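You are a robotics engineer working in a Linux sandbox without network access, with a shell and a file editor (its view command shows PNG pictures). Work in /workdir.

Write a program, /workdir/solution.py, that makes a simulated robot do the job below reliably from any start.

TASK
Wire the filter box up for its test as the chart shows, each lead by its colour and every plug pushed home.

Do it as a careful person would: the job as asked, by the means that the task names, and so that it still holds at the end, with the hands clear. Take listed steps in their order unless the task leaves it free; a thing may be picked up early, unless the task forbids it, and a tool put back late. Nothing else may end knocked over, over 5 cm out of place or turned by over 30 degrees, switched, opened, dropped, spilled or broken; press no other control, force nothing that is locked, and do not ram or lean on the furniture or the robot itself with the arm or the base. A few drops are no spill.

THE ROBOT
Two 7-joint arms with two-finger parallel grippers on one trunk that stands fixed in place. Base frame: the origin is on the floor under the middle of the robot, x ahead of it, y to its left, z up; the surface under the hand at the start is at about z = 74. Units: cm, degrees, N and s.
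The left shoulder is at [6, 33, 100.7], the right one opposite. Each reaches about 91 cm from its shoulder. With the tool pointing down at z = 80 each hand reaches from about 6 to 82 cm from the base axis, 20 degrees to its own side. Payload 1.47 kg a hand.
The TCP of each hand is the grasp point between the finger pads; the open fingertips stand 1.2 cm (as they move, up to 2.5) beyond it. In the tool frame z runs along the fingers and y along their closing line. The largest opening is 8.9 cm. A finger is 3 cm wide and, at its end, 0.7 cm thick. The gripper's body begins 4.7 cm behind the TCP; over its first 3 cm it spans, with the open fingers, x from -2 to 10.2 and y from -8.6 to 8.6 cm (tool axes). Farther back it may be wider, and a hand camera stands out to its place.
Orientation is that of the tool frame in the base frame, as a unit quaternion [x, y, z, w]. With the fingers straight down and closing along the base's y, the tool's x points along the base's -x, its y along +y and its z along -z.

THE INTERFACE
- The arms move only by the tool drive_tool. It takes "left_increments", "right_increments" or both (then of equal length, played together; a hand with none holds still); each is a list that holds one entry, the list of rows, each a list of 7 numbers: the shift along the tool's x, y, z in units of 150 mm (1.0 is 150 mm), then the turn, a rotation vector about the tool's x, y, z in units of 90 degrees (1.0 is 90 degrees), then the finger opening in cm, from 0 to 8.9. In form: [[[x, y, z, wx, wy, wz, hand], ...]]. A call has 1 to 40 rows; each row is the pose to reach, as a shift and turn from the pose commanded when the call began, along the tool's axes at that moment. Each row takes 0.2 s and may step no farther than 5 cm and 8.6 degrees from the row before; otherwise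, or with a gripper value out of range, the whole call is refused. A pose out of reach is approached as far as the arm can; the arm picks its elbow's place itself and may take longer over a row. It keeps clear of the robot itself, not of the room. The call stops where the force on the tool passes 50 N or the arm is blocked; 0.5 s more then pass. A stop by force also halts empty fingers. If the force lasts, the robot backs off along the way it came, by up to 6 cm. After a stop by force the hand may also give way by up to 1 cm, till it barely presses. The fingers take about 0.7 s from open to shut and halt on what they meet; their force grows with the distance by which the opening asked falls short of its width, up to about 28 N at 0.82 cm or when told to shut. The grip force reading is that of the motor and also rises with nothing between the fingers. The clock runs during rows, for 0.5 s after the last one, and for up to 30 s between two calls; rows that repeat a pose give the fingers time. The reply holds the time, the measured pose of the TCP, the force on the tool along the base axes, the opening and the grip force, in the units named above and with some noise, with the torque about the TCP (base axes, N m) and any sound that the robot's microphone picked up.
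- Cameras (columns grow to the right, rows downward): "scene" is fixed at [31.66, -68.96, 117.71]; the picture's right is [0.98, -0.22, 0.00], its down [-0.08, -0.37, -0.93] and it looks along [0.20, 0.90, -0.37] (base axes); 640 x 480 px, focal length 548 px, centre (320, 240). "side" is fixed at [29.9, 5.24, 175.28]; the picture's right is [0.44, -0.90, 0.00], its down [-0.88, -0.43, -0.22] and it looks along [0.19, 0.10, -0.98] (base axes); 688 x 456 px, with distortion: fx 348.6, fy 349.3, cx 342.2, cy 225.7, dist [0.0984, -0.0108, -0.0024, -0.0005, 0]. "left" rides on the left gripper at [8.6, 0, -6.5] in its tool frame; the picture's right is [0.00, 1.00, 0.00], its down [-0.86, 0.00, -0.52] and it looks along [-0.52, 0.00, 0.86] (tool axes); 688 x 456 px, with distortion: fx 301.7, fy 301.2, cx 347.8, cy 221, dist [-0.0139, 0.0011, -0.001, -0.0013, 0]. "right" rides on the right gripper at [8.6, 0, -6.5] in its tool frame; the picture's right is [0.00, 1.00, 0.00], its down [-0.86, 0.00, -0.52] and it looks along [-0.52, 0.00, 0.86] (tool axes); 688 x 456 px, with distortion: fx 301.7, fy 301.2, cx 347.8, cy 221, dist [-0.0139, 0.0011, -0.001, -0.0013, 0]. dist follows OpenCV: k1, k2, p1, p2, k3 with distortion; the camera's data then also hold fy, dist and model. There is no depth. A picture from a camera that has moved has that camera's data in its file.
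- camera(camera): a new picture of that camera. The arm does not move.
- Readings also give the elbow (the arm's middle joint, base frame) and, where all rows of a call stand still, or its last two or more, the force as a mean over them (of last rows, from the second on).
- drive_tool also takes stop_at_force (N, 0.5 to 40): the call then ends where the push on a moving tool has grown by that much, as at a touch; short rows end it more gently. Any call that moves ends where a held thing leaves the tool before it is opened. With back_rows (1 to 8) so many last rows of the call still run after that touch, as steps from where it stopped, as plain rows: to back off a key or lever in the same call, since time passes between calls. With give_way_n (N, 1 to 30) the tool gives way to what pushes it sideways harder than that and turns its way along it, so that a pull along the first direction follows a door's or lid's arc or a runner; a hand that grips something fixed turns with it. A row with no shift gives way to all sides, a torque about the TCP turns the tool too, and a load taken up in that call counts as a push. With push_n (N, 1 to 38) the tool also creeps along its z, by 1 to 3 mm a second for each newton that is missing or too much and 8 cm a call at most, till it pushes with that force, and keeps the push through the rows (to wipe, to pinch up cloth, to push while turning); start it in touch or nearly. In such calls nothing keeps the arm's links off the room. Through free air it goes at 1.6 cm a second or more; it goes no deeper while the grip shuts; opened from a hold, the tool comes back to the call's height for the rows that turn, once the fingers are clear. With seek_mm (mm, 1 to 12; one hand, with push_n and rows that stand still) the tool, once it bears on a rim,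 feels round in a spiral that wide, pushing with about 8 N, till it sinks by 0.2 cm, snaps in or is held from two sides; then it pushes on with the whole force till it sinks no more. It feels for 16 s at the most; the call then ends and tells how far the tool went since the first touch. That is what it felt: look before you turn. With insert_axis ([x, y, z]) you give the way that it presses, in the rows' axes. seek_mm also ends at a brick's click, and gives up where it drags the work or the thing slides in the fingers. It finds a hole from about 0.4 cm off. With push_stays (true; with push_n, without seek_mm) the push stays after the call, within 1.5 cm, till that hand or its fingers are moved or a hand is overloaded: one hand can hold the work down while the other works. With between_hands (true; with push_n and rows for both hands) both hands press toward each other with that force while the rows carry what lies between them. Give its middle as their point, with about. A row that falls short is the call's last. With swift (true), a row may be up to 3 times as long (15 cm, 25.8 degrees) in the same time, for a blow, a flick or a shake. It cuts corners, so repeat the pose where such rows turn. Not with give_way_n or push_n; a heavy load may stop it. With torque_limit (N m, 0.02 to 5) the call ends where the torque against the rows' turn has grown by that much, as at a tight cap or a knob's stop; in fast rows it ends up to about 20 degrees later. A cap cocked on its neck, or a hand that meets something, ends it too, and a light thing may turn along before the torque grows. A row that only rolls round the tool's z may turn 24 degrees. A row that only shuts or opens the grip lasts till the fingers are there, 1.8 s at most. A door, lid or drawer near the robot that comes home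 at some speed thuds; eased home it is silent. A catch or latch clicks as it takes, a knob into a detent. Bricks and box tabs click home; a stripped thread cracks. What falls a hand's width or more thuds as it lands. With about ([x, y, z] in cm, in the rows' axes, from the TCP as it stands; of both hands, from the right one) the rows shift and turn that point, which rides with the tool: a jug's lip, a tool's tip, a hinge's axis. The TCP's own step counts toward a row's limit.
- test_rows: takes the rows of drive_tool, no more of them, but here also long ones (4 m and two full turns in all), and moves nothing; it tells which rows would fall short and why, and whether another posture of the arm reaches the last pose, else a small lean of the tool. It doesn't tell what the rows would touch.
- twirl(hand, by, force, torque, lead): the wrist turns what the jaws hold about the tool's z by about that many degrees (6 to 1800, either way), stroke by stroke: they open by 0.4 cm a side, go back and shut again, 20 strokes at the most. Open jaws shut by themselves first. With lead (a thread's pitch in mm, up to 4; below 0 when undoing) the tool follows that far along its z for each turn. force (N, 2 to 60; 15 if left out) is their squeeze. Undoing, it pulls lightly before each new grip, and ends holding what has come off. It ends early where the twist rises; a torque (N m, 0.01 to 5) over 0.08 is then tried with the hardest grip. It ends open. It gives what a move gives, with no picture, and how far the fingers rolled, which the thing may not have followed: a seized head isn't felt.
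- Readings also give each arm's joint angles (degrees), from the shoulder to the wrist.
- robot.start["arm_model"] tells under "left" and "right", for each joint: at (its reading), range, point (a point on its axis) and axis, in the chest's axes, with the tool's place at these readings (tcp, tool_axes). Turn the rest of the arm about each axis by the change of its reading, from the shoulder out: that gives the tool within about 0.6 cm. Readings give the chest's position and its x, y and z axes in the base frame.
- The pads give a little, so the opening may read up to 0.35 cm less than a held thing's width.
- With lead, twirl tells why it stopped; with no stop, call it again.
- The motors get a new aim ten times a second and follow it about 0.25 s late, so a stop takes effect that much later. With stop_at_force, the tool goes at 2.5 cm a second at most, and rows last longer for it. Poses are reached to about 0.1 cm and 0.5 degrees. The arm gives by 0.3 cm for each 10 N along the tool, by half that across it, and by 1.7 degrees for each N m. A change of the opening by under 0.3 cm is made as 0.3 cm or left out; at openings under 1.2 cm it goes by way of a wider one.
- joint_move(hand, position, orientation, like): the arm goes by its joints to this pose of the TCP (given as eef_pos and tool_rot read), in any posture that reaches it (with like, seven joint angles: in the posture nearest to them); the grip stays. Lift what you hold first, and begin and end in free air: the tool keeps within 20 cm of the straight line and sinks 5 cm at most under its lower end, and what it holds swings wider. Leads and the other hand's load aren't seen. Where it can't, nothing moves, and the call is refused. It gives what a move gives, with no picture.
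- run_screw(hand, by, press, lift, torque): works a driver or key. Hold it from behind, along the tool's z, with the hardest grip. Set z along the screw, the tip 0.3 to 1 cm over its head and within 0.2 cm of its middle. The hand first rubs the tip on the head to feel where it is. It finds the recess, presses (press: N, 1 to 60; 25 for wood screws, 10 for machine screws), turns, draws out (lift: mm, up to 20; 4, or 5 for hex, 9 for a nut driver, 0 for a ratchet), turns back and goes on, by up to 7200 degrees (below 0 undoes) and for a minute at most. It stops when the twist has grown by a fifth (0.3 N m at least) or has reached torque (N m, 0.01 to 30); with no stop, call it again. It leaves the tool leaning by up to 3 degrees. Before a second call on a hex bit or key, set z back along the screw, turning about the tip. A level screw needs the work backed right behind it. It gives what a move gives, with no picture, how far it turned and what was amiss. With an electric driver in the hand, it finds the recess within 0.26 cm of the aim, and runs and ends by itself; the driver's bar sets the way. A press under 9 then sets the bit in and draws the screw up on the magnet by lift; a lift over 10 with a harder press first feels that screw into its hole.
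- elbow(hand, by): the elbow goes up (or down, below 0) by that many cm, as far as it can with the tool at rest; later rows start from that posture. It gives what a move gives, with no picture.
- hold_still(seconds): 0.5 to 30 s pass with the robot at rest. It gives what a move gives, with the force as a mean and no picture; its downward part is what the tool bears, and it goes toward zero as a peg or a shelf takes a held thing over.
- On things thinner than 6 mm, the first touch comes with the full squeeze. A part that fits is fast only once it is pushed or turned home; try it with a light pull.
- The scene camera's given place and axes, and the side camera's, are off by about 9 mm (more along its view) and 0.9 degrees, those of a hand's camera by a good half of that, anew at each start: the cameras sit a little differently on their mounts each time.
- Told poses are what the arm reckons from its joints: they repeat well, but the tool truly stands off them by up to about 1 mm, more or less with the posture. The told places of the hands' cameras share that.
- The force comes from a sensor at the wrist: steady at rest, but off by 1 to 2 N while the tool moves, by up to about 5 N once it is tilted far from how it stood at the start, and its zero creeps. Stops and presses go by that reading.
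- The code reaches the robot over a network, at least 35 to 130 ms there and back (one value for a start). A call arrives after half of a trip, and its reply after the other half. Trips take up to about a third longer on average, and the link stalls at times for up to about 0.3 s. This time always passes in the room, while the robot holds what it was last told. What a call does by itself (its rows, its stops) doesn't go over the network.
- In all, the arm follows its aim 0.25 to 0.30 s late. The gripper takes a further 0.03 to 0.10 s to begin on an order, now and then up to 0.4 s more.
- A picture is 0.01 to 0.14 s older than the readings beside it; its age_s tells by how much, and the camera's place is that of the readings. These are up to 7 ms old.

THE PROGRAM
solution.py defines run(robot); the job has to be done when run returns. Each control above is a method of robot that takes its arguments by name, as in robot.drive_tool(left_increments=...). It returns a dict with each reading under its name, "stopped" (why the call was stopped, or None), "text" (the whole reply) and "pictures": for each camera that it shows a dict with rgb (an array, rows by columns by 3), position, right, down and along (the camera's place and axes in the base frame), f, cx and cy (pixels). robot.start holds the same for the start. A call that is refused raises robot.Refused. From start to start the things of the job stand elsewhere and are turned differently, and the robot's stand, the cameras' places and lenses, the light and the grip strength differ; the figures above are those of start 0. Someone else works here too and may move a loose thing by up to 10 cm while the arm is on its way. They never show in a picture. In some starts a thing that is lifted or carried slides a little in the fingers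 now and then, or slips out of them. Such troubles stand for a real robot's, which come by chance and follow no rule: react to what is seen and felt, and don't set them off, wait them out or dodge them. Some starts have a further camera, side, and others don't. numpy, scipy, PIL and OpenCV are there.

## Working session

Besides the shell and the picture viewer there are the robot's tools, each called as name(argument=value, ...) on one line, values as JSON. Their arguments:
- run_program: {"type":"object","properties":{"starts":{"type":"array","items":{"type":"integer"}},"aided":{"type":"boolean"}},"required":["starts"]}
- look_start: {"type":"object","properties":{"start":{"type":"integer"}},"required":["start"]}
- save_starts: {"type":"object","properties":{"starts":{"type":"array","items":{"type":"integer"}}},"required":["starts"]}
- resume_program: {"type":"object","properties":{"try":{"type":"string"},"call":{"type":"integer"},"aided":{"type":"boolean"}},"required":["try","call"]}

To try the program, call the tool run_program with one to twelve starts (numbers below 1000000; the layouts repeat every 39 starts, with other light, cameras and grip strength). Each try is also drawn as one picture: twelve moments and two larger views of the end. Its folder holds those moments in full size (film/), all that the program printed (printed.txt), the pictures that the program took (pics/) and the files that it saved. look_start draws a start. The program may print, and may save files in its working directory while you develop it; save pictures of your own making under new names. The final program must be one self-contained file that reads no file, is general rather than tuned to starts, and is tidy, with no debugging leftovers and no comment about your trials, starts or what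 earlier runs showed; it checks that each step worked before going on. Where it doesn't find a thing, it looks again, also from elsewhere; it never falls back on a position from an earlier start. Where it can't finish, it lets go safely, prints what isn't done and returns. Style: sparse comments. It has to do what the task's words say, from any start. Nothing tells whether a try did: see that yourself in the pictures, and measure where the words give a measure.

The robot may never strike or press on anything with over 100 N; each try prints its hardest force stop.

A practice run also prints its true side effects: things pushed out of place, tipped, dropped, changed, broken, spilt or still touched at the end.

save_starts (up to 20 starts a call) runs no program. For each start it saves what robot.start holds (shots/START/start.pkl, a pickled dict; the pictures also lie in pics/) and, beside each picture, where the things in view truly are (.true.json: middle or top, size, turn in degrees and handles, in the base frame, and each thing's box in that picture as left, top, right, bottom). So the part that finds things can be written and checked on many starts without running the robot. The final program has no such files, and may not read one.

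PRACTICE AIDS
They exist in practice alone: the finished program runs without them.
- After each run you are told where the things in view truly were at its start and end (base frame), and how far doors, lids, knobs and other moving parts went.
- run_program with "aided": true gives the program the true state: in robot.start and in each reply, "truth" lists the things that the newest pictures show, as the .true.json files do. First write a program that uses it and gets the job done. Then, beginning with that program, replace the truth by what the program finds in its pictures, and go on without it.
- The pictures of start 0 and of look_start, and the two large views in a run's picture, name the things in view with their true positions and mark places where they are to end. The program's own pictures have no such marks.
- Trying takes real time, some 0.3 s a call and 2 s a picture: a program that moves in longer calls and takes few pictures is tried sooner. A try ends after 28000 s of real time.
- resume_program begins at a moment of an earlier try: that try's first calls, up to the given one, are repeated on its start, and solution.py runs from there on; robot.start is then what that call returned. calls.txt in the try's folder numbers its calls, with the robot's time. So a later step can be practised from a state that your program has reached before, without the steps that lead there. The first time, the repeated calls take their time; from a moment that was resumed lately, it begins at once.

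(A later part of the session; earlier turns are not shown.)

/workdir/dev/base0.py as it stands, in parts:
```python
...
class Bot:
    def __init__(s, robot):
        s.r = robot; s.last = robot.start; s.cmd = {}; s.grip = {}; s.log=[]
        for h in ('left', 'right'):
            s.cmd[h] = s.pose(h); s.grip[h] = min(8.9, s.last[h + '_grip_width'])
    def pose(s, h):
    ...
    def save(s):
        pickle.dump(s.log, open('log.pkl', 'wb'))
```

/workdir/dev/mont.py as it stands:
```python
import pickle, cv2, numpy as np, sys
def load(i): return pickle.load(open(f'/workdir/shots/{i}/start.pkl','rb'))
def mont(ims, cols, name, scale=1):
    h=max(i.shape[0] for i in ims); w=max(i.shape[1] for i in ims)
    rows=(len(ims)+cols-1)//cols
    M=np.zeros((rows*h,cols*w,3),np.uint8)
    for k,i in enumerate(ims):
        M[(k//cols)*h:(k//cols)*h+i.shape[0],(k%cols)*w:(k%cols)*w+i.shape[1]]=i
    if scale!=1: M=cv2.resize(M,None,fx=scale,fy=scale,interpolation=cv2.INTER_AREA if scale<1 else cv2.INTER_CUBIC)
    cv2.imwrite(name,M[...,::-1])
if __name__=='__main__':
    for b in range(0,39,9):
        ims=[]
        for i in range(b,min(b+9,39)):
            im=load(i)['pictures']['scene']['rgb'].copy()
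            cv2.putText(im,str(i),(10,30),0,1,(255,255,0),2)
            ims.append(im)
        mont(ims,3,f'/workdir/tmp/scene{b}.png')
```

run_program(starts=[0], aided=true)

```text
start 0: the program ran to its end; ended at 26 s after 26 calls; force stops 0; side effects: none; picture: runs/004_start0/film.png
truly, at the start (base frame, cm): red lead middle [44.4, 28.3, 74.3]; red plug middle [54.9, 35.5, 74.7], turned -72.0 degrees; red plug middle [57.1, 28.6, 74.7], turned -72.0 degrees; yellow lead middle [40.6, 13.1, 74.3]; yellow plug middle [51.0, 20.8, 74.7], turned -70.0 degrees; yellow plug middle [53.5, 14.1, 74.7], turned -70.0 degrees; green lead middle [39.4, 0.6, 74.3]; green plug middle [51.7, 4.2, 74.7], turned -90.0 degrees; green plug middle [51.7, -3.0, 74.7], turned -90.0 degrees; blue lead middle [32.0, -18.0, 74.2]; blue plug middle [41.3, -9.1, 74.7], turned -63.0 degrees; blue plug middle [44.7, -15.5, 74.7], turned -63.0 degrees; signal generator middle [67.5, -12.5, 78.7], turned -90.0 degrees; oscilloscope middle [67.6, 6.0, 80.7], turned -90.0 degrees; power unit middle [66.3, 37.5, 78.2], turned -82.0 degrees; filter box middle [68.0, 24.0, 77.7], turned -90.0 degrees
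truly, at the end (base frame, cm): red lead middle [44.4, 28.3, 74.3]; red plug middle [54.9, 35.5, 74.7], turned -72.0 degrees; red plug middle [57.1, 28.6, 74.7], turned -72.0 degrees; yellow lead middle [40.6, 13.1, 74.3]; yellow plug middle [51.0, 20.8, 74.7], turned -70.0 degrees; yellow plug middle [53.5, 14.1, 74.7], turned -70.0 degrees; green lead middle [39.4, 0.6, 74.3]; green plug middle [51.7, 4.2, 74.7], turned -90.0 degrees; green plug middle [51.7, -3.0, 74.7], turned -90.0 degrees; blue lead middle [32.0, -18.0, 74.2]; blue plug middle [41.3, -9.1, 74.7], turned -63.0 degrees; blue plug middle [44.7, -15.5, 74.7], turned -63.0 degrees; oscilloscope middle [67.6, 6.0, 80.7], turned -90.0 degrees; filter box middle [68.0, 24.0, 77.7], turned -90.0 degrees; power unit middle [66.3, 37.5, 78.2], turned -82.0 degrees; signal generator middle [67.5, -12.5, 78.7], turned -90.0 degrees
go left [ 40  26 100] err [-0.05  0.09  0.01] [ 0.07 -0.04  0.25] F [-0.1, 0.7, 0.1] w 8.89 t 1.2 None []
go right [ 40 -25 100] err [-0.02  0.04 -0.04] [ 0.09 -0.15  0.13] F [-0.1, -0.3, 0.0] w 8.89 t 2.8 None []
taken ['stopped', 'text', 'taken', 'truth', 'pictures']
go left [54 30 84] err [-0.01  0.02  0.04] [ 0.09 -0.04  0.13] F [-0.1, 0.3, 0.5] w 8.89 t 4.7 None []
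[102.5, -30.4, -100.9, 137.1, -65.8, 30.8, -128.8]
go left [54 30 82] err [ 0.   -0.01  0.09] [-0.11 -0.06 -0.03] F [0.2, 0.4, 0.6] w 8.89 t 6.0 None []
[108.7, -26.4, -112.7, 139.2, -111.6, 17.3, -86.7]
go left [56 22 81] err [-0.06  0.06  0.  ] [0.   0.08 0.  ] F [0.3, 0.2, 0.2] w 8.89 t 7.2 None []
[126.0, -35.8, -113.1, 129.7, -74.1, 34.7, -113.9]
go left [54 10 83] err [ 0.01  0.09 -0.02] [0.13 0.09 0.39] F [0.2, 0.5, 0.0] w 8.89 t 8.7 None []
[144.3, -31.7, -114.3, 128.7, -86.4, 37.8, -87.2]
go left [54  2 83] err [ 0.05  0.05 -0.01] [0.13 0.2  0.39] F [0.1, 0.1, 0.2] w 8.89 t 9.8 None []
[159.8, -38.4, -117.3, 119.1, -84.8, 46.9, -84.2]
go left [45 15 86] err [-0.06  0.   -0.02] [ 0.   -0.34 -0.23] F [-0.1, -0.1, -0.1] w 1.37 t 11.6 None []
go right [ 52 -12  83] err [ 0.1   0.08 -0.01] [-0.03 -0.13  0.11] F [-0.2, -0.1, 0.9] w 8.89 t 13.6 None []
go right [ 45 -12  90] err [ 0.07 -0.01 -0.03] [-0.11 -0.02 -0.03] F [-0.3, -0.5, 0.4] w 8.89 t 15.6 None []
go right [ 45 -12  92] err [-0.02  0.06 -0.38] [ -4.13   4.62 -18.26] F [-0.1, -0.3, 0.5] w 8.89 t 18.9 None []
[95.1, -71.7, -89.8, 150.9, -81.7, 24.5, -174.6]
go right [ 45 -15 100] err [-0.2   0.63 -0.24] [ -3.86   4.55 -18.18] F [-0.1, -0.5, 0.2] w 8.89 t 22.1 None []
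go left [54.3 14.5 79. ] err [-0.03  0.04  0.  ] [ 0.06 -0.21 -0.24] F [0.4, 0.1, 0.0] w 2.95 t 24.3 None []
go left [54.3 14.5 86. ] err [-0.07  0.03  0.  ] [ 0.1  -0.32 -0.35] F [-0.1, 0.2, 0.2] w 2.95 t 25.5 None []
```

```bash
cd /workdir; ls runs/004_start0 runs/004_start0/pics; cat runs/004_start0/calls.txt | head -8 | cut -c1-200; cat > dev/show.py <<'E'
import sys,pickle,cv2,numpy as np
sys.path.insert(0,'/workdir/dev')
from mont import mont
L=pickle.load(open(sys.argv[1]+'/log.pkl','rb'))
idx=[int(i) for i in sys.argv[2].split(',')]
ims=[]
for i in idx:
    im=L[i]['rgb'].copy(); cv2.putText(im,f"{i} {L[i].get('tag','')}",(5,20),0,0.6,(255,255,0),2); ims.append(im)
mont(ims,int(sys.argv[3]) if len(sys.argv)>3 else 2,'/workdir/tmp/v.png',float(sys.argv[4]) if len(sys.argv)>4 else 1)
E
python3 dev/show.py runs/004_start0 0,1,2,3,4,5,6,7,8,9,10,11 3
```

```text
runs/004_start0:
calls.txt
film
film.png
log.pkl
pics
printed.txt
solution.py

runs/004_start0/pics:
000_left.json
000_left.png
000_right.json
000_right.png
000_scene.json
000_scene.png
000_side.json
000_side.png
003_left.json
003_left.png
004_right.json
004_right.png
006_left.json
006_left.png
009_left.json
009_left.png
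011_left.json
011_left.png
013_left.json
013_left.png
015_left.json
015_left.png
019_right.json
019_right.png
023_right.json
023_right.png
024_scene.json
024_scene.png
026_right.json
026_right.png
029_left.json
029_left.png
1 1.2 s drive_tool
2 2.8 s drive_tool
3 2.9 s camera
4 2.9 s camera
5 4.7 s drive_tool
6 4.8 s camera
7 6.0 s drive_tool
8 6.0 s camera
```

View /workdir/tmp/v.png

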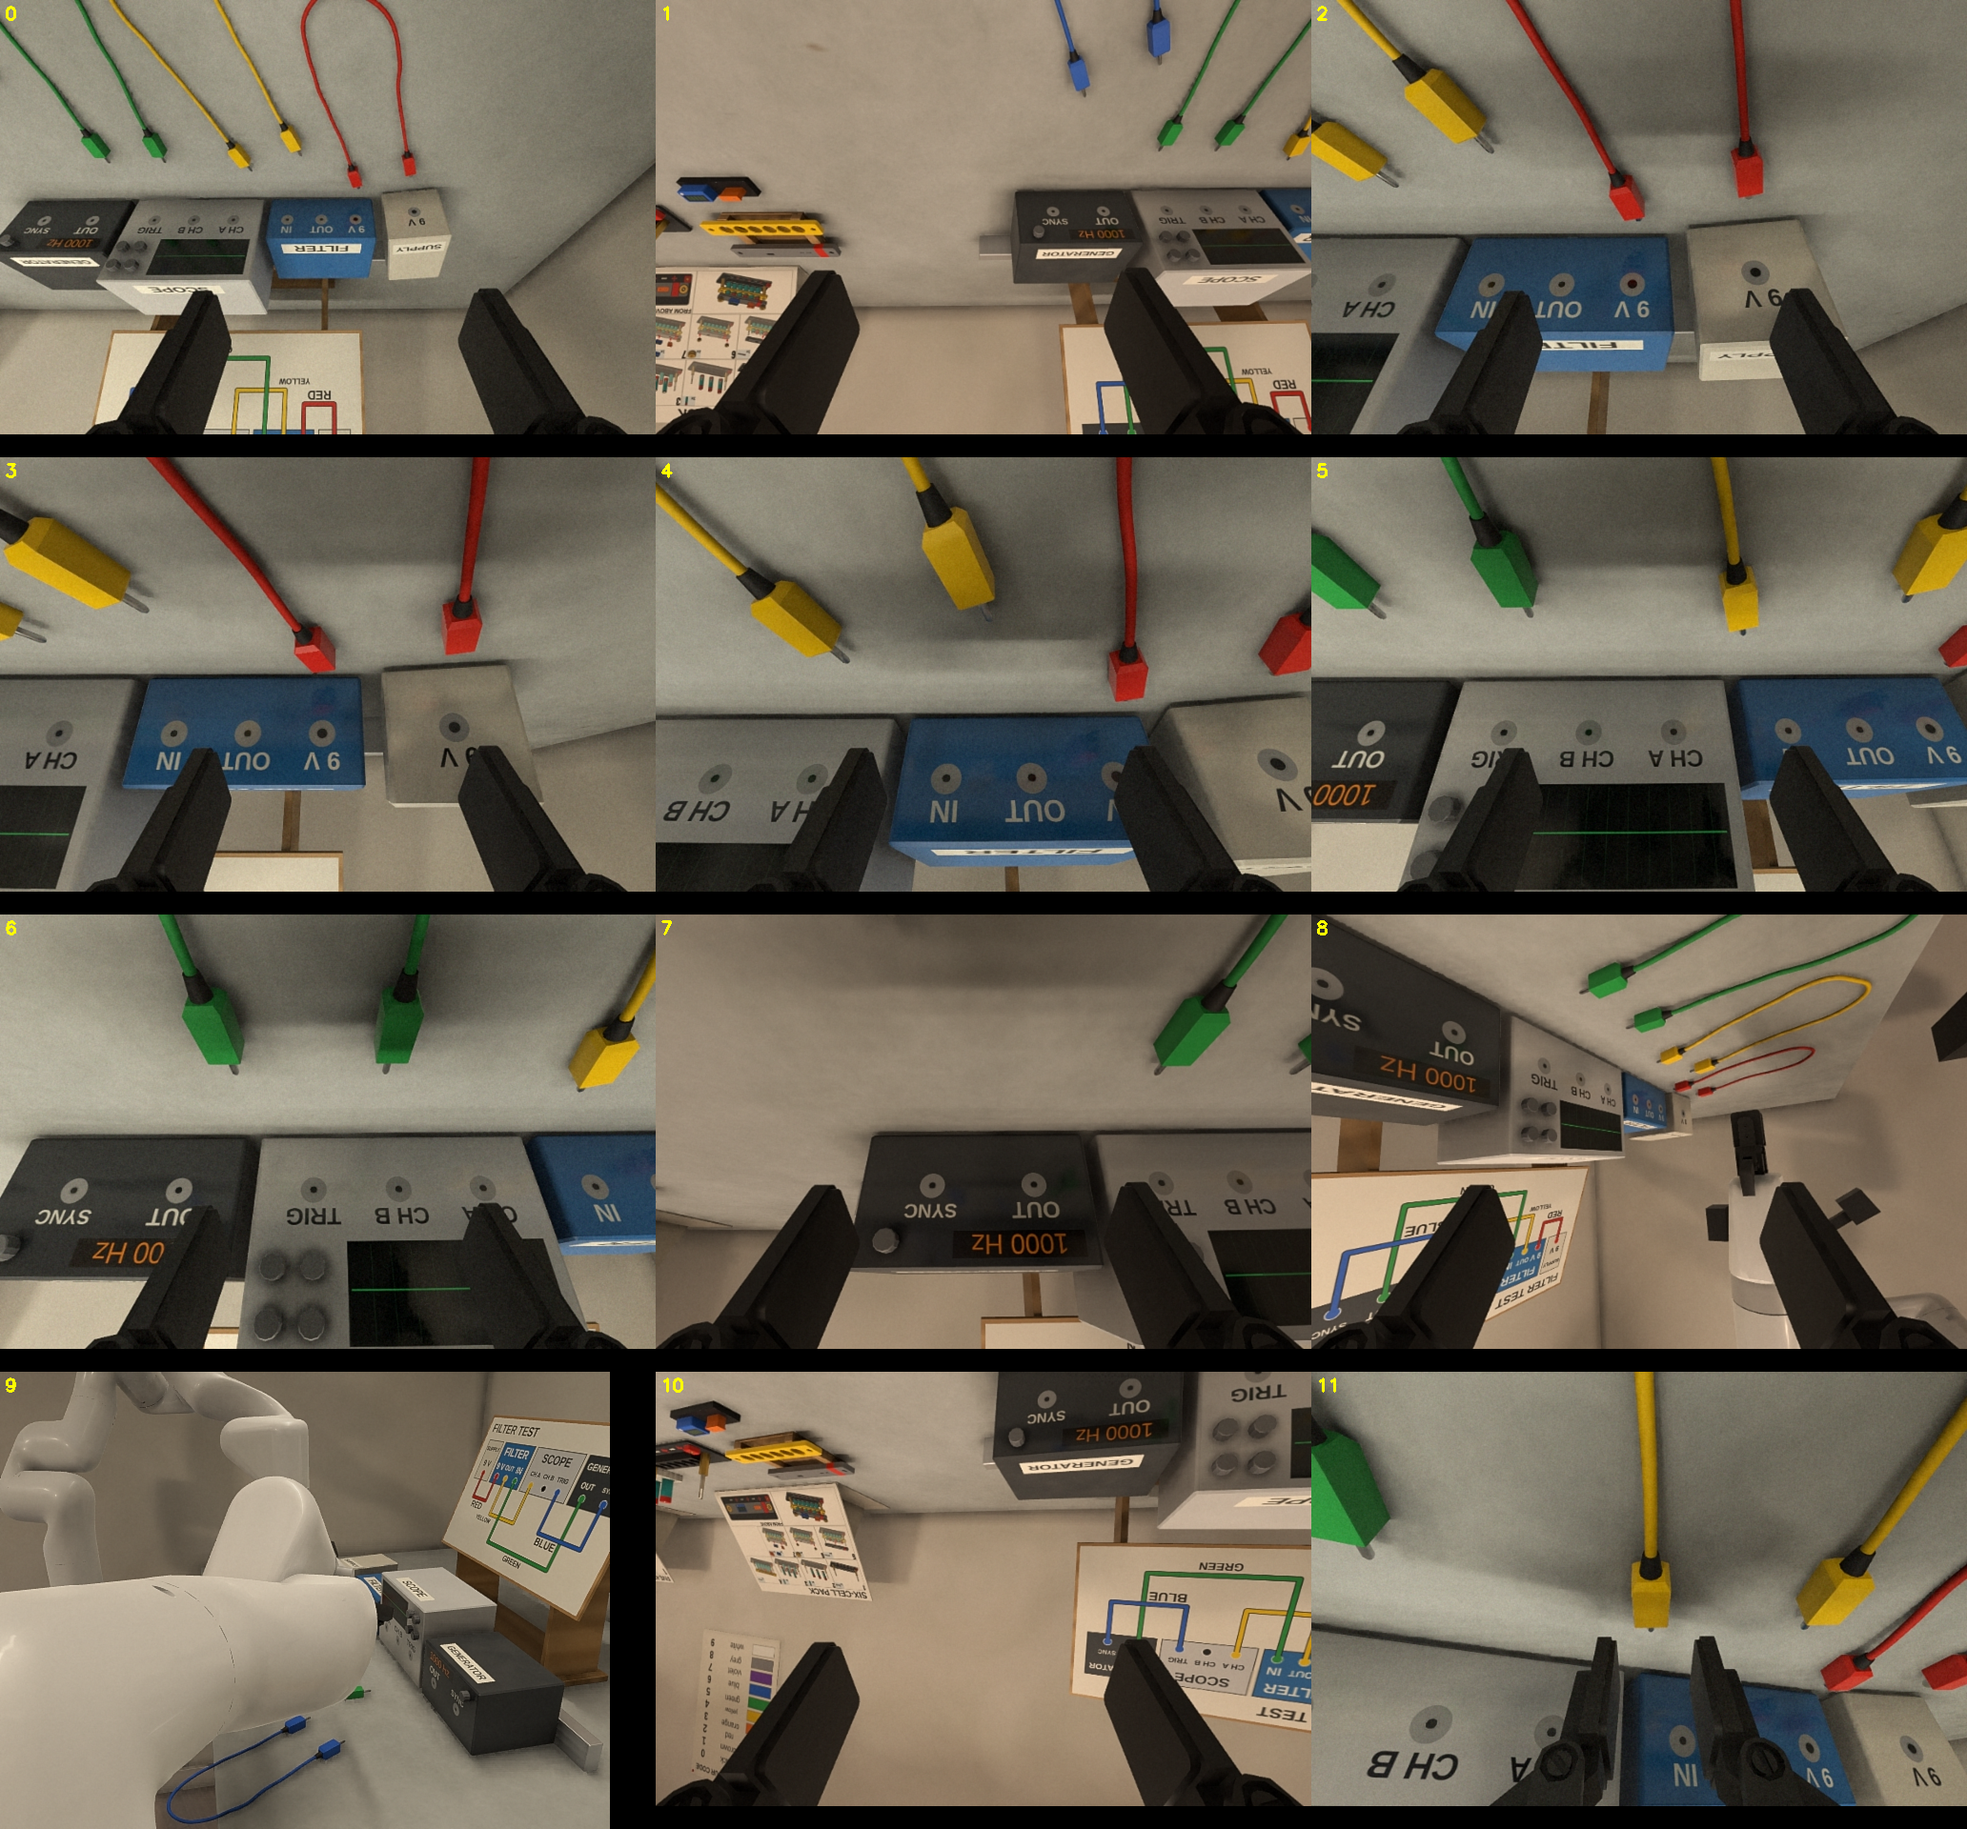

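```bash
cd /workdir; cat > dev/geo.py <<'E'
import numpy as np, cv2, pickle
from scipy.spatial.transform import Rotation as Rot
def camRt(p, e=None):
    R=np.array([p['right'],p['down'],p['along']],float).T
    u,_,v=np.linalg.svd(R); R=u@v
    t=np.array(p['position'],float)
    if e is not None:
        t=t+R@e[:3]; R=R@Rot.from_rotvec(np.radians(e[3:6])).as_matrix()
    return R,t
def proj(p,X,e=None):
    R,t=camRt(p,e); c=(np.asarray(X,float)-t)@R
    x=c[...,0]/c[...,2]; y=c[...,1]/c[...,2]
    k1,k2,p1,p2,k3=p.get('dist',[0]*5); r2=x*x+y*y; s=1+k1*r2+k2*r2*r2+k3*r2**3
    xd=x*s+2*p1*x*y+p2*(r2+2*x*x); yd=y*s+p1*(r2+2*y*y)+2*p2*x*y
    return np.stack([p['f']*xd+p['cx'],p.get('fy',p['f'])*yd+p['cy']],-1)
def rect(p,o,u,v,W,H,res,e=None):
    a=(np.arange(int(W*res))+.5)/res-W/2; b=(np.arange(int(H*res))+.5)/res-H/2
    X=np.asarray(o)+a[None,:,None]*np.asarray(u)+b[:,None,None]*np.asarray(v)
    q=proj(p,X,e).astype(np.float32)
    return cv2.remap(p['rgb'],q[...,0],q[...,1],cv2.INTER_CUBIC)
E
cat > dev/t1.py <<'E'
from geo import *
from mont import mont
L=pickle.load(open('/workdir/runs/004_start0/log.pkl','rb'))
ims=[rect(L[i],[62,y,78],[0,-1,0],[0,0,-1],24,10,36) for i,y in ((3,29),(4,22),(6,6),(7,-12))]
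ims.append(cv2.resize(L[4]['rgb'][10:230,80:400],None,fx=2.7,fy=2.7,interpolation=cv2.INTER_CUBIC)[:360*2])
ims.append(cv2.resize(L[2]['rgb'][100:250,260:500],None,fx=3.6,fy=3.6,interpolation=cv2.INTER_CUBIC)[:360*2])
mont(ims,2,'/workdir/tmp/v.png')
print(L[3]['truth'])
E
cd dev; python3 t1.py | cut -c1-600
```

```text
Traceback (most recent call last):
  File "/workdir/dev/t1.py", line 4, in <module>
    ims=[rect(L[i],[62,y,78],[0,-1,0],[0,0,-1],24,10,36) for i,y in ((3,29),(4,22),(6,6),(7,-12))]
         ~~~~^^^^^^^^^^^^^^^^^^^^^^^^^^^^^^^^^^^^^^^^^^^
  File "/workdir/dev/geo.py", line 19, in rect
    q=proj(p,X,e).astype(np.float32)
      ~~~~^^^^^^^
  File "/workdir/dev/geo.py", line 11, in proj
    R,t=camRt(p,e); c=(np.asarray(X,float)-t)@R
        ~~~~~^^^^^
  File "/workdir/dev/geo.py", line 4, in camRt
    R=np.array([p['right'],p['down'],p['along']],float).T
      ~~~~~~~~^^^^^^^^^^^^^^^^^^^^^^^^^^^^^^^^^^^^^^^^^
ValueError: setting an array element with a sequence. The requested array has an inhomogeneous shape after 1 dimensions. The detected shape was (3,) + inhomogeneous part.
```

View /workdir/tmp/v.png

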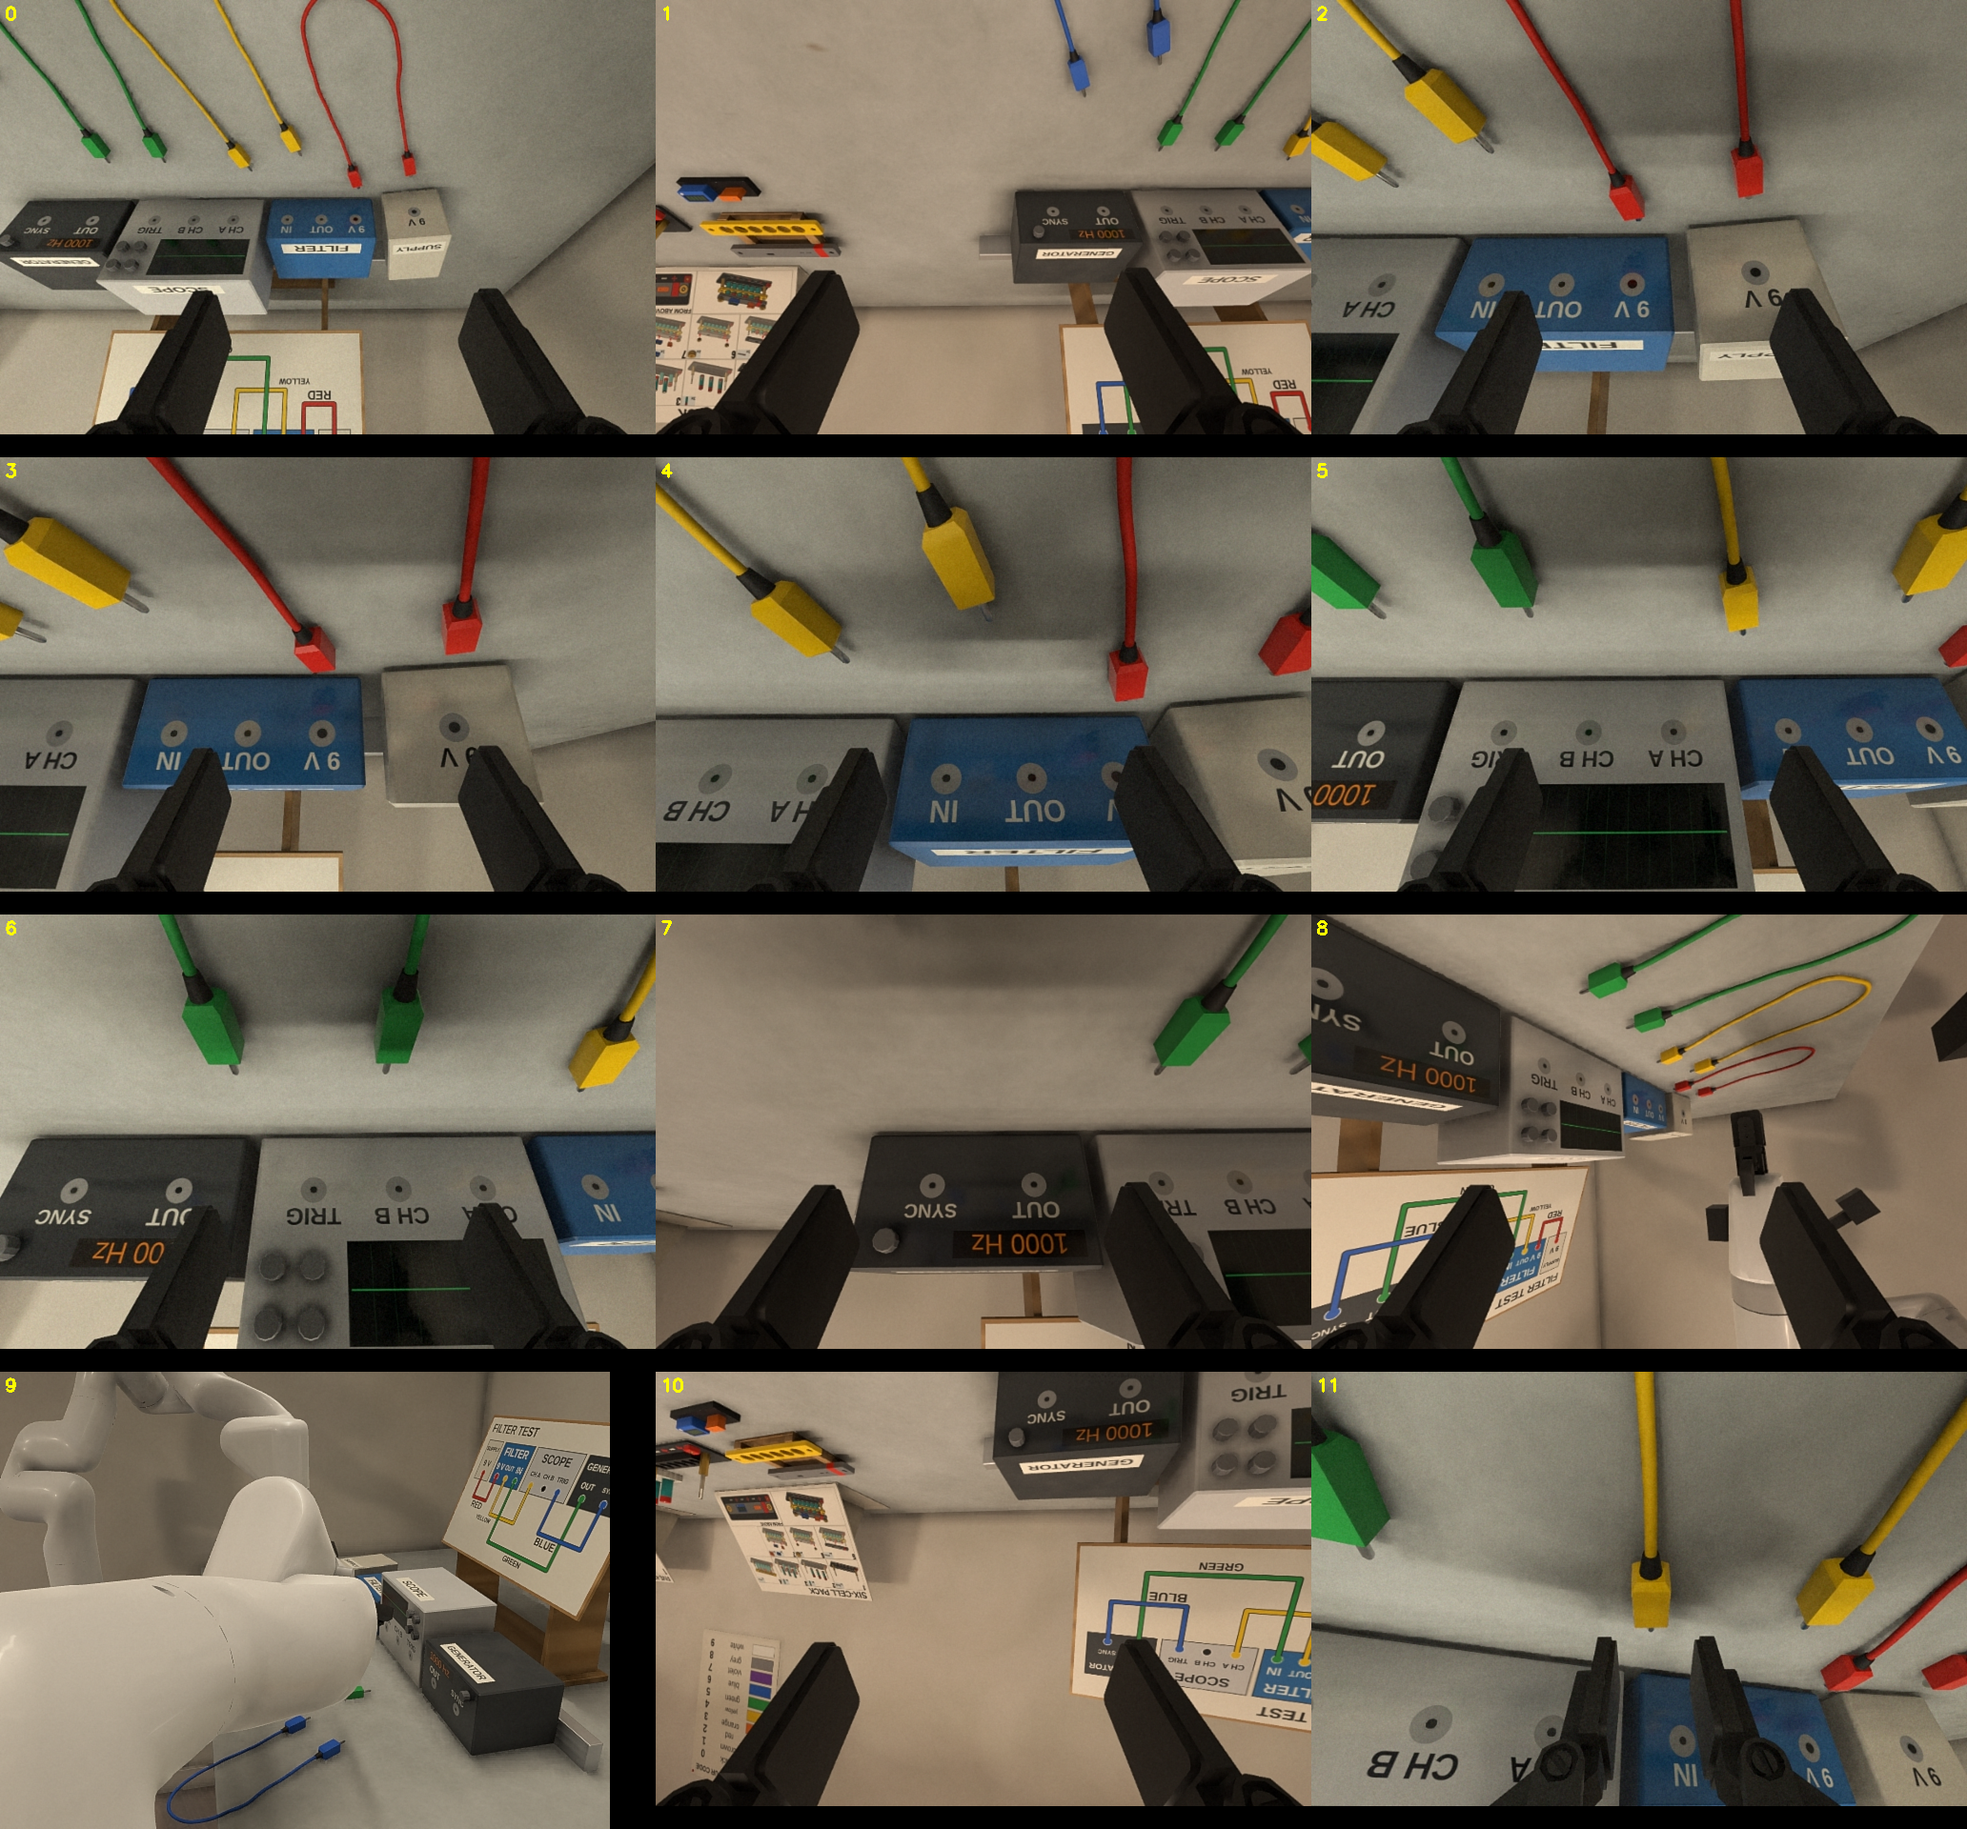

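```bash
cd /workdir; sed -i "s/d\[h\] = s.pose(h)/d[h+'_pose'] = s.pose(h)/" dev/base0.py; python3 - <<'E'
import pickle,json,glob,numpy as np
L=pickle.load(open('runs/004_start0/log.pkl','rb'))
fs=sorted(f for f in glob.glob('runs/004_start0/pics/*.json') if '/000_' not in f)
for d,f in zip(L,fs):
    d['right_pose']=d['right']; d['left_pose']=d.pop('left'); d['right']=np.array(json.load(open(f))['right'])
pickle.dump(L,open('runs/004_start0/log.pkl','wb'))
E
cd dev; python3 t1.py | cut -c1-300
```

```text
[{'name': 'red lead', 'centre': [44.4, 28.3, 74.3], 'corners': [[55.0, 27.9, 74.7], [52.8, 34.8, 74.7], [37.4, 29.2, 74.2], [38.1, 23.4, 74.2]], 'top_z': 74.7}, {'name': 'red plug', 'centre': [54.9, 35.5, 74.7], 'size': [1.4, 1.4, 4.8], 'yaw': -72.0, 'tilt': 90, 'foot_top_z': [74.0, 75.4]}, {'name':
```

View /workdir/tmp/v.png

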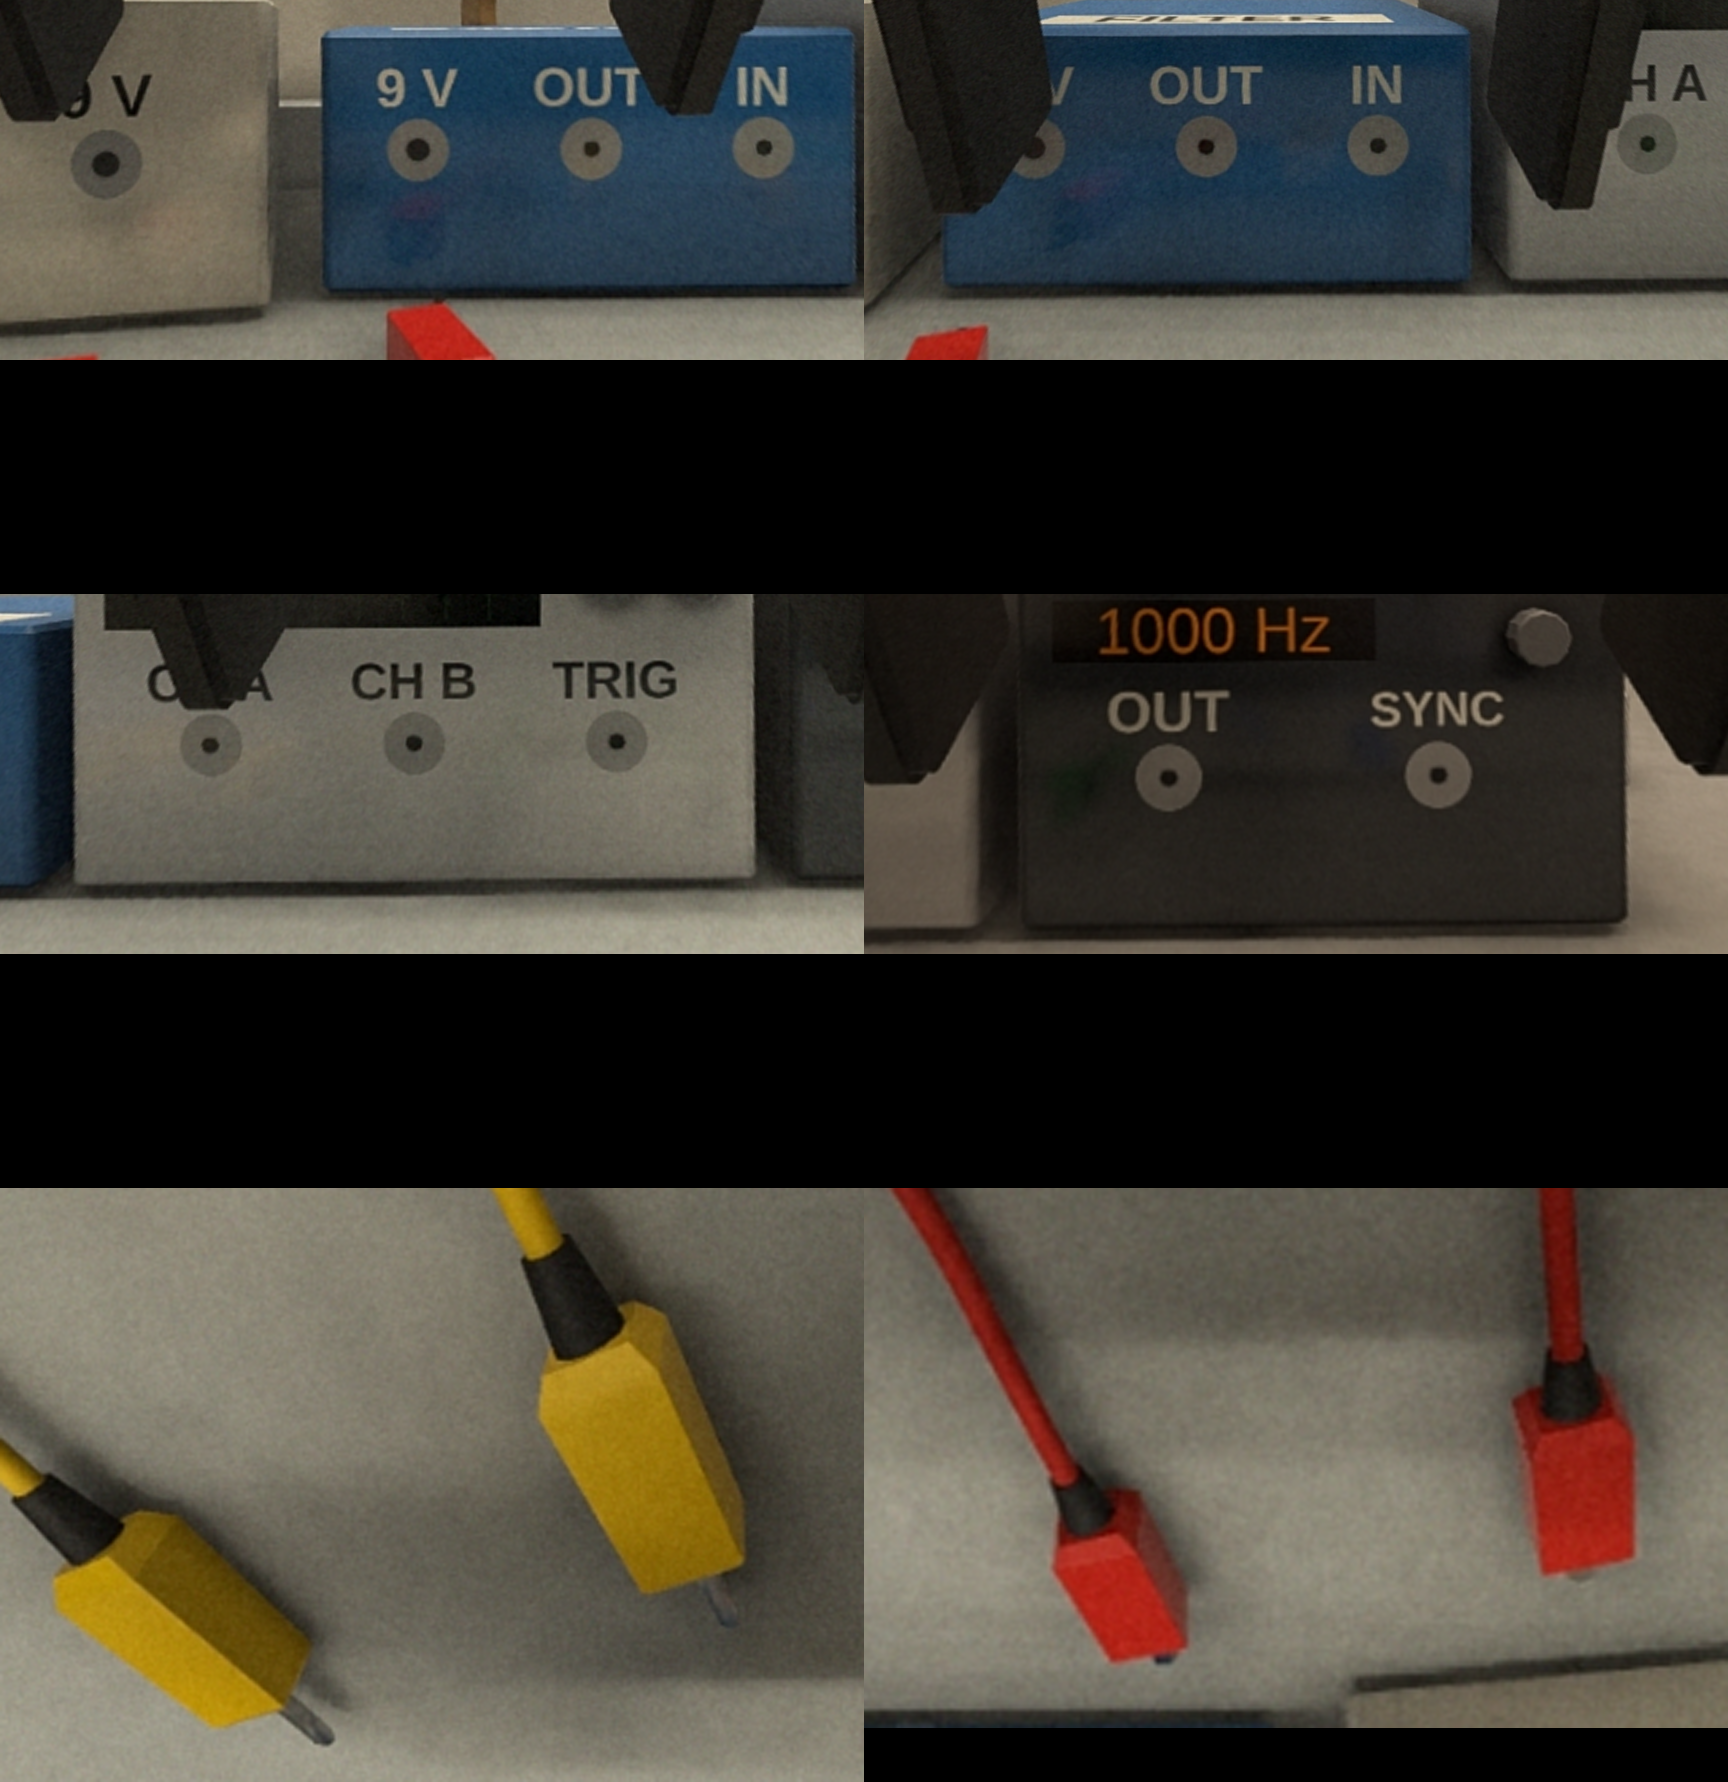

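```bash
cd /workdir/dev; cat > t2.py <<'E'
from geo import *
from scipy.optimize import least_squares
L=pickle.load(open('/workdir/runs/004_start0/log.pkl','rb'))
S={'sup':([60.35,36.7,78.2],8,(.55,.38,.12),.3),'f9':([62,28.8,78.2],0,(.08,.42,.12),.3),'fo':([62,24,78.2],0,(.08,.42,.12),.22),'fi':([62,19.2,78.2],0,(.08,.42,.12),.22),
'a':([62,11.6,78.2],0,(.45,.38,.1),.22),'b':([62,6,78.2],0,(.45,.38,.1),.22),'t':([62,.4,78.2],0,(.45,.38,.1),.22),'go':([62,-8.5,78.2],0,(.18,.42,.1),.22),'gs':([62,-15.5,78.2],0,(.18,.42,.1),.22)}
res=24
def templ(lv,rh,R=.85):
    n=int(2.1*res)|1; a=(np.arange(n)-n//2)/res; r=np.hypot(a[:,None],a[None])
    s=lambda x:np.clip(x*res/1.5+.5,0,1)
    return (lv[2]+(lv[1]-lv[2])*s(r-rh)+(lv[0]-lv[1])*s(r-R)).astype(np.float32)
def find(p,X,yaw,lv,rh,e,W,R=.85):
    u=np.array([np.sin(np.radians(yaw)),-np.cos(np.radians(yaw)),0]); v=np.array([0,0,-1.])
    im=rect(p,X,u,v,W,W,res,e)[...,0].astype(np.float32); T=templ(lv,rh,R)
    c=cv2.matchTemplate(im,T,cv2.TM_CCOEFF_NORMED); j,i=np.unravel_index(c.argmax(),c.shape)
    if not(0<i<c.shape[1]-1 and 0<j<c.shape[0]-1): return None,0
    di=(c[j,i-1]-c[j,i+1])/(2*(c[j,i-1]-2*c[j,i]+c[j,i+1])); dj=(c[j-1,i]-c[j+1,i])/(2*(c[j-1,i]-2*c[j,i]+c[j+1,i]))
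    a=(i+di+T.shape[0]//2+.5)/res-W/2; b=(j+dj+T.shape[0]//2+.5)/res-W/2
    return proj(p,np.array(X)+a*u+b*v,e),c.max()
K=list(S); x=np.r_[np.zeros(12),np.array([S[k][0] for k in K]).ravel()]
for it,W in enumerate((5,3,3)):
    obs=[]
    for n,p in enumerate(L):
        if p['cam']=='scene': continue
        h=0 if p['cam']=='left' else 6
        for m,k in enumerate(K):
            X=x[12+3*m:15+3*m]; q=proj(p,X,x[h:h+6])
            if not(15<q[0]<673 and 15<q[1]<440): continue
            q,sc=find(p,X,*S[k][1:],x[h:h+6],W)
            if sc>.8: obs.append((n,h,m,q,sc))
    def f(x):
        r=[proj(L[n],x[12+3*m:15+3*m],x[h:h+6])-q for n,h,m,q,_ in obs]
        return np.r_[np.ravel(r),x[:12]/.5*.3]
    o=least_squares(f,x,loss='soft_l1',f_scale=.5); x=o.x
    print(len(obs),np.std(o.fun))
print(x[:12].round(2).reshape(2,6)); print(x[12:].reshape(-1,3).round(2))
for (n,h,m,q,sc),r in zip(obs,o.fun[:-12].reshape(-1,2)): print(n,K[m],round(sc,2),r.round(1),end=' | ')
print()
for R in (.75,.8,.85,.9): print(R,[round(float(find(L[4],x[12+3*m:15+3*m],*S[K[m]][1:],x[:6],3,R)[1]),3) for m in (0,2,3,5)])
np.save('/workdir/tmp/ba0.npy',x)
E
python3 t2.py
```

```text
56 0.3953326759498334
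59 0.3840984012495885
59 0.38368398994635966
[[-0.32 -0.66  0.3  -0.21 -0.38  0.45]
 [ 0.05  0.37  1.22 -0.5   0.37  0.44]]
[[ 60.31  36.74  78.21]
 [ 61.97  28.86  78.18]
 [ 62.01  24.04  78.18]
 [ 61.98  19.23  78.2 ]
 [ 61.98  11.61  78.19]
 [ 61.97   6.02  78.23]
 [ 61.97   0.38  78.22]
 [ 61.96  -8.54  78.26]
 [ 61.97 -15.56  78.27]]
0 sup 0.95 [ 0.1 -0.1] | 0 f9 0.92 [ 0.2 -0.2] | 0 fo 0.94 [ 0.1 -0. ] | 0 fi 0.95 [ 0.1 -0. ] | 0 a 0.91 [0.1 0. ] | 0 b 0.9 [0.  0.2] | 0 t 0.91 [-0.1  0.1] | 0 go 0.94 [-0.4  0.1] | 0 gs 0.94 [-0.5  0.1] | 1 fi 0.93 [-0.2 -0. ] | 1 a 0.91 [-0.1 -0.1] | 1 b 0.92 [ 0.3 -0.1] | 1 t 0.92 [ 0.1 -0.1] | 1 go 0.95 [ 0.2 -0.2] | 1 gs 0.95 [ 0.1 -0.2] | 2 sup 0.97 [0.2 0.3] | 2 f9 0.96 [0.4 0.2] | 2 fo 0.97 [0.5 0.2] | 2 fi 0.96 [0.4 0.3] | 2 a 0.95 [0.6 0. ] | 3 sup 0.97 [-1.3  0.3] | 3 f9 0.96 [-0.8  0.1] | 3 fo 0.96 [-0.7  0.2] | 3 fi 0.96 [-0.9  0.4] | 3 a 0.95 [-0.7  0. ] | 4 sup 0.95 [ 1.  -0.8] | 4 fo 0.97 [ 0.  -1.2] | 4 fi 0.97 [ 0.2 -1. ] | 4 b 0.95 [ 0.1 -0.7] | 5 f9 0.95 [0.7 0.2] | 5 fo 0.97 [-0.   0.1] | 5 fi 0.97 [0.3 0.2] | 5 a 0.95 [ 0.1 -0.3] | 5 b 0.96 [0.3 0.1] | 5 t 0.93 [0.1 0.4] | 5 go 0.96 [ 0.1 -0. ] | 6 fi 0.97 [0.1 0.2] | 6 a 0.87 [-0.1  0.7] | 6 b 0.96 [0.2 0.2] | 6 t 0.95 [-0.1 -0.2] | 6 go 0.97 [-0. -0.] | 6 gs 0.98 [ 0.3 -0.1] | 7 b 0.95 [-0.4  0. ] | 7 go 0.98 [0.1 0.1] | 7 gs 0.98 [-0.2  0.2] | 8 sup 0.89 [0.2 0.5] | 8 f9 0.83 [0.  0.2] | 8 fo 0.89 [-0.1  0.1] | 8 fi 0.9 [0. 0.] | 8 a 0.9 [-0.  -0.1] | 8 b 0.91 [0.4 0.3] | 8 t 0.93 [ 0.1 -0.2] | 8 go 0.97 [-0.1 -0.2] | 10 go 0.97 [0.  0.1] | 10 gs 0.97 [ 0.  -0.1] | 11 sup 0.96 [-0.9 -0.1] | 11 f9 0.94 [-1.3 -0.6] | 11 fi 0.96 [-0.9 -0.3] | 11 b 0.96 [-0.6 -0.1] | 
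0.75 [0.904, 0.813, 0.826, 0.906]
0.8 [0.935, 0.905, 0.912, 0.935]
0.85 [0.953, 0.967, 0.969, 0.953]
0.9 [0.927, 0.934, 0.933, 0.938]
```

```bash
cd /workdir/dev; cat > t3.py <<'E'
from geo import *
from mont import mont
L=pickle.load(open('/workdir/runs/004_start0/log.pkl','rb')); x=np.load('/workdir/tmp/ba0.npy')
ims=[]
for n,c,yaw,z in ((4,(51.0,20.8),20,75.4),(4,(51.0,20.8),20,74.7),(6,(51.7,4.2),0,75.4),(6,(51.7,4.2),0,74.7),(2,(54.9,35.5),18,75.4),(2,(54.9,35.5),18,74.7),(8,(51.7,-3),0,75.4),(8,(51.7,-3),0,74.7)):
    a=np.radians(yaw); u=np.array([np.cos(a),np.sin(a),0]); v=np.array([np.sin(a),-np.cos(a),0])
    im=rect(L[n],[*c,z],u,v,10,3.6,70,x[:6] if L[n]['cam']=='left' else x[6:12])
    for k in range(-5,5): cv2.line(im,(350+70*k,0),(350+70*k,252),(255,255,255) if k else (255,0,255),1)
    for k in (-.7,0,.7): cv2.line(im,(0,int(126+70*k)),(700,int(126+70*k)),(0,255,255),1)
    ims.append(im)
mont(ims,2,'/workdir/tmp/v.png')
E
python3 t3.py
```

```text
(no output)
```

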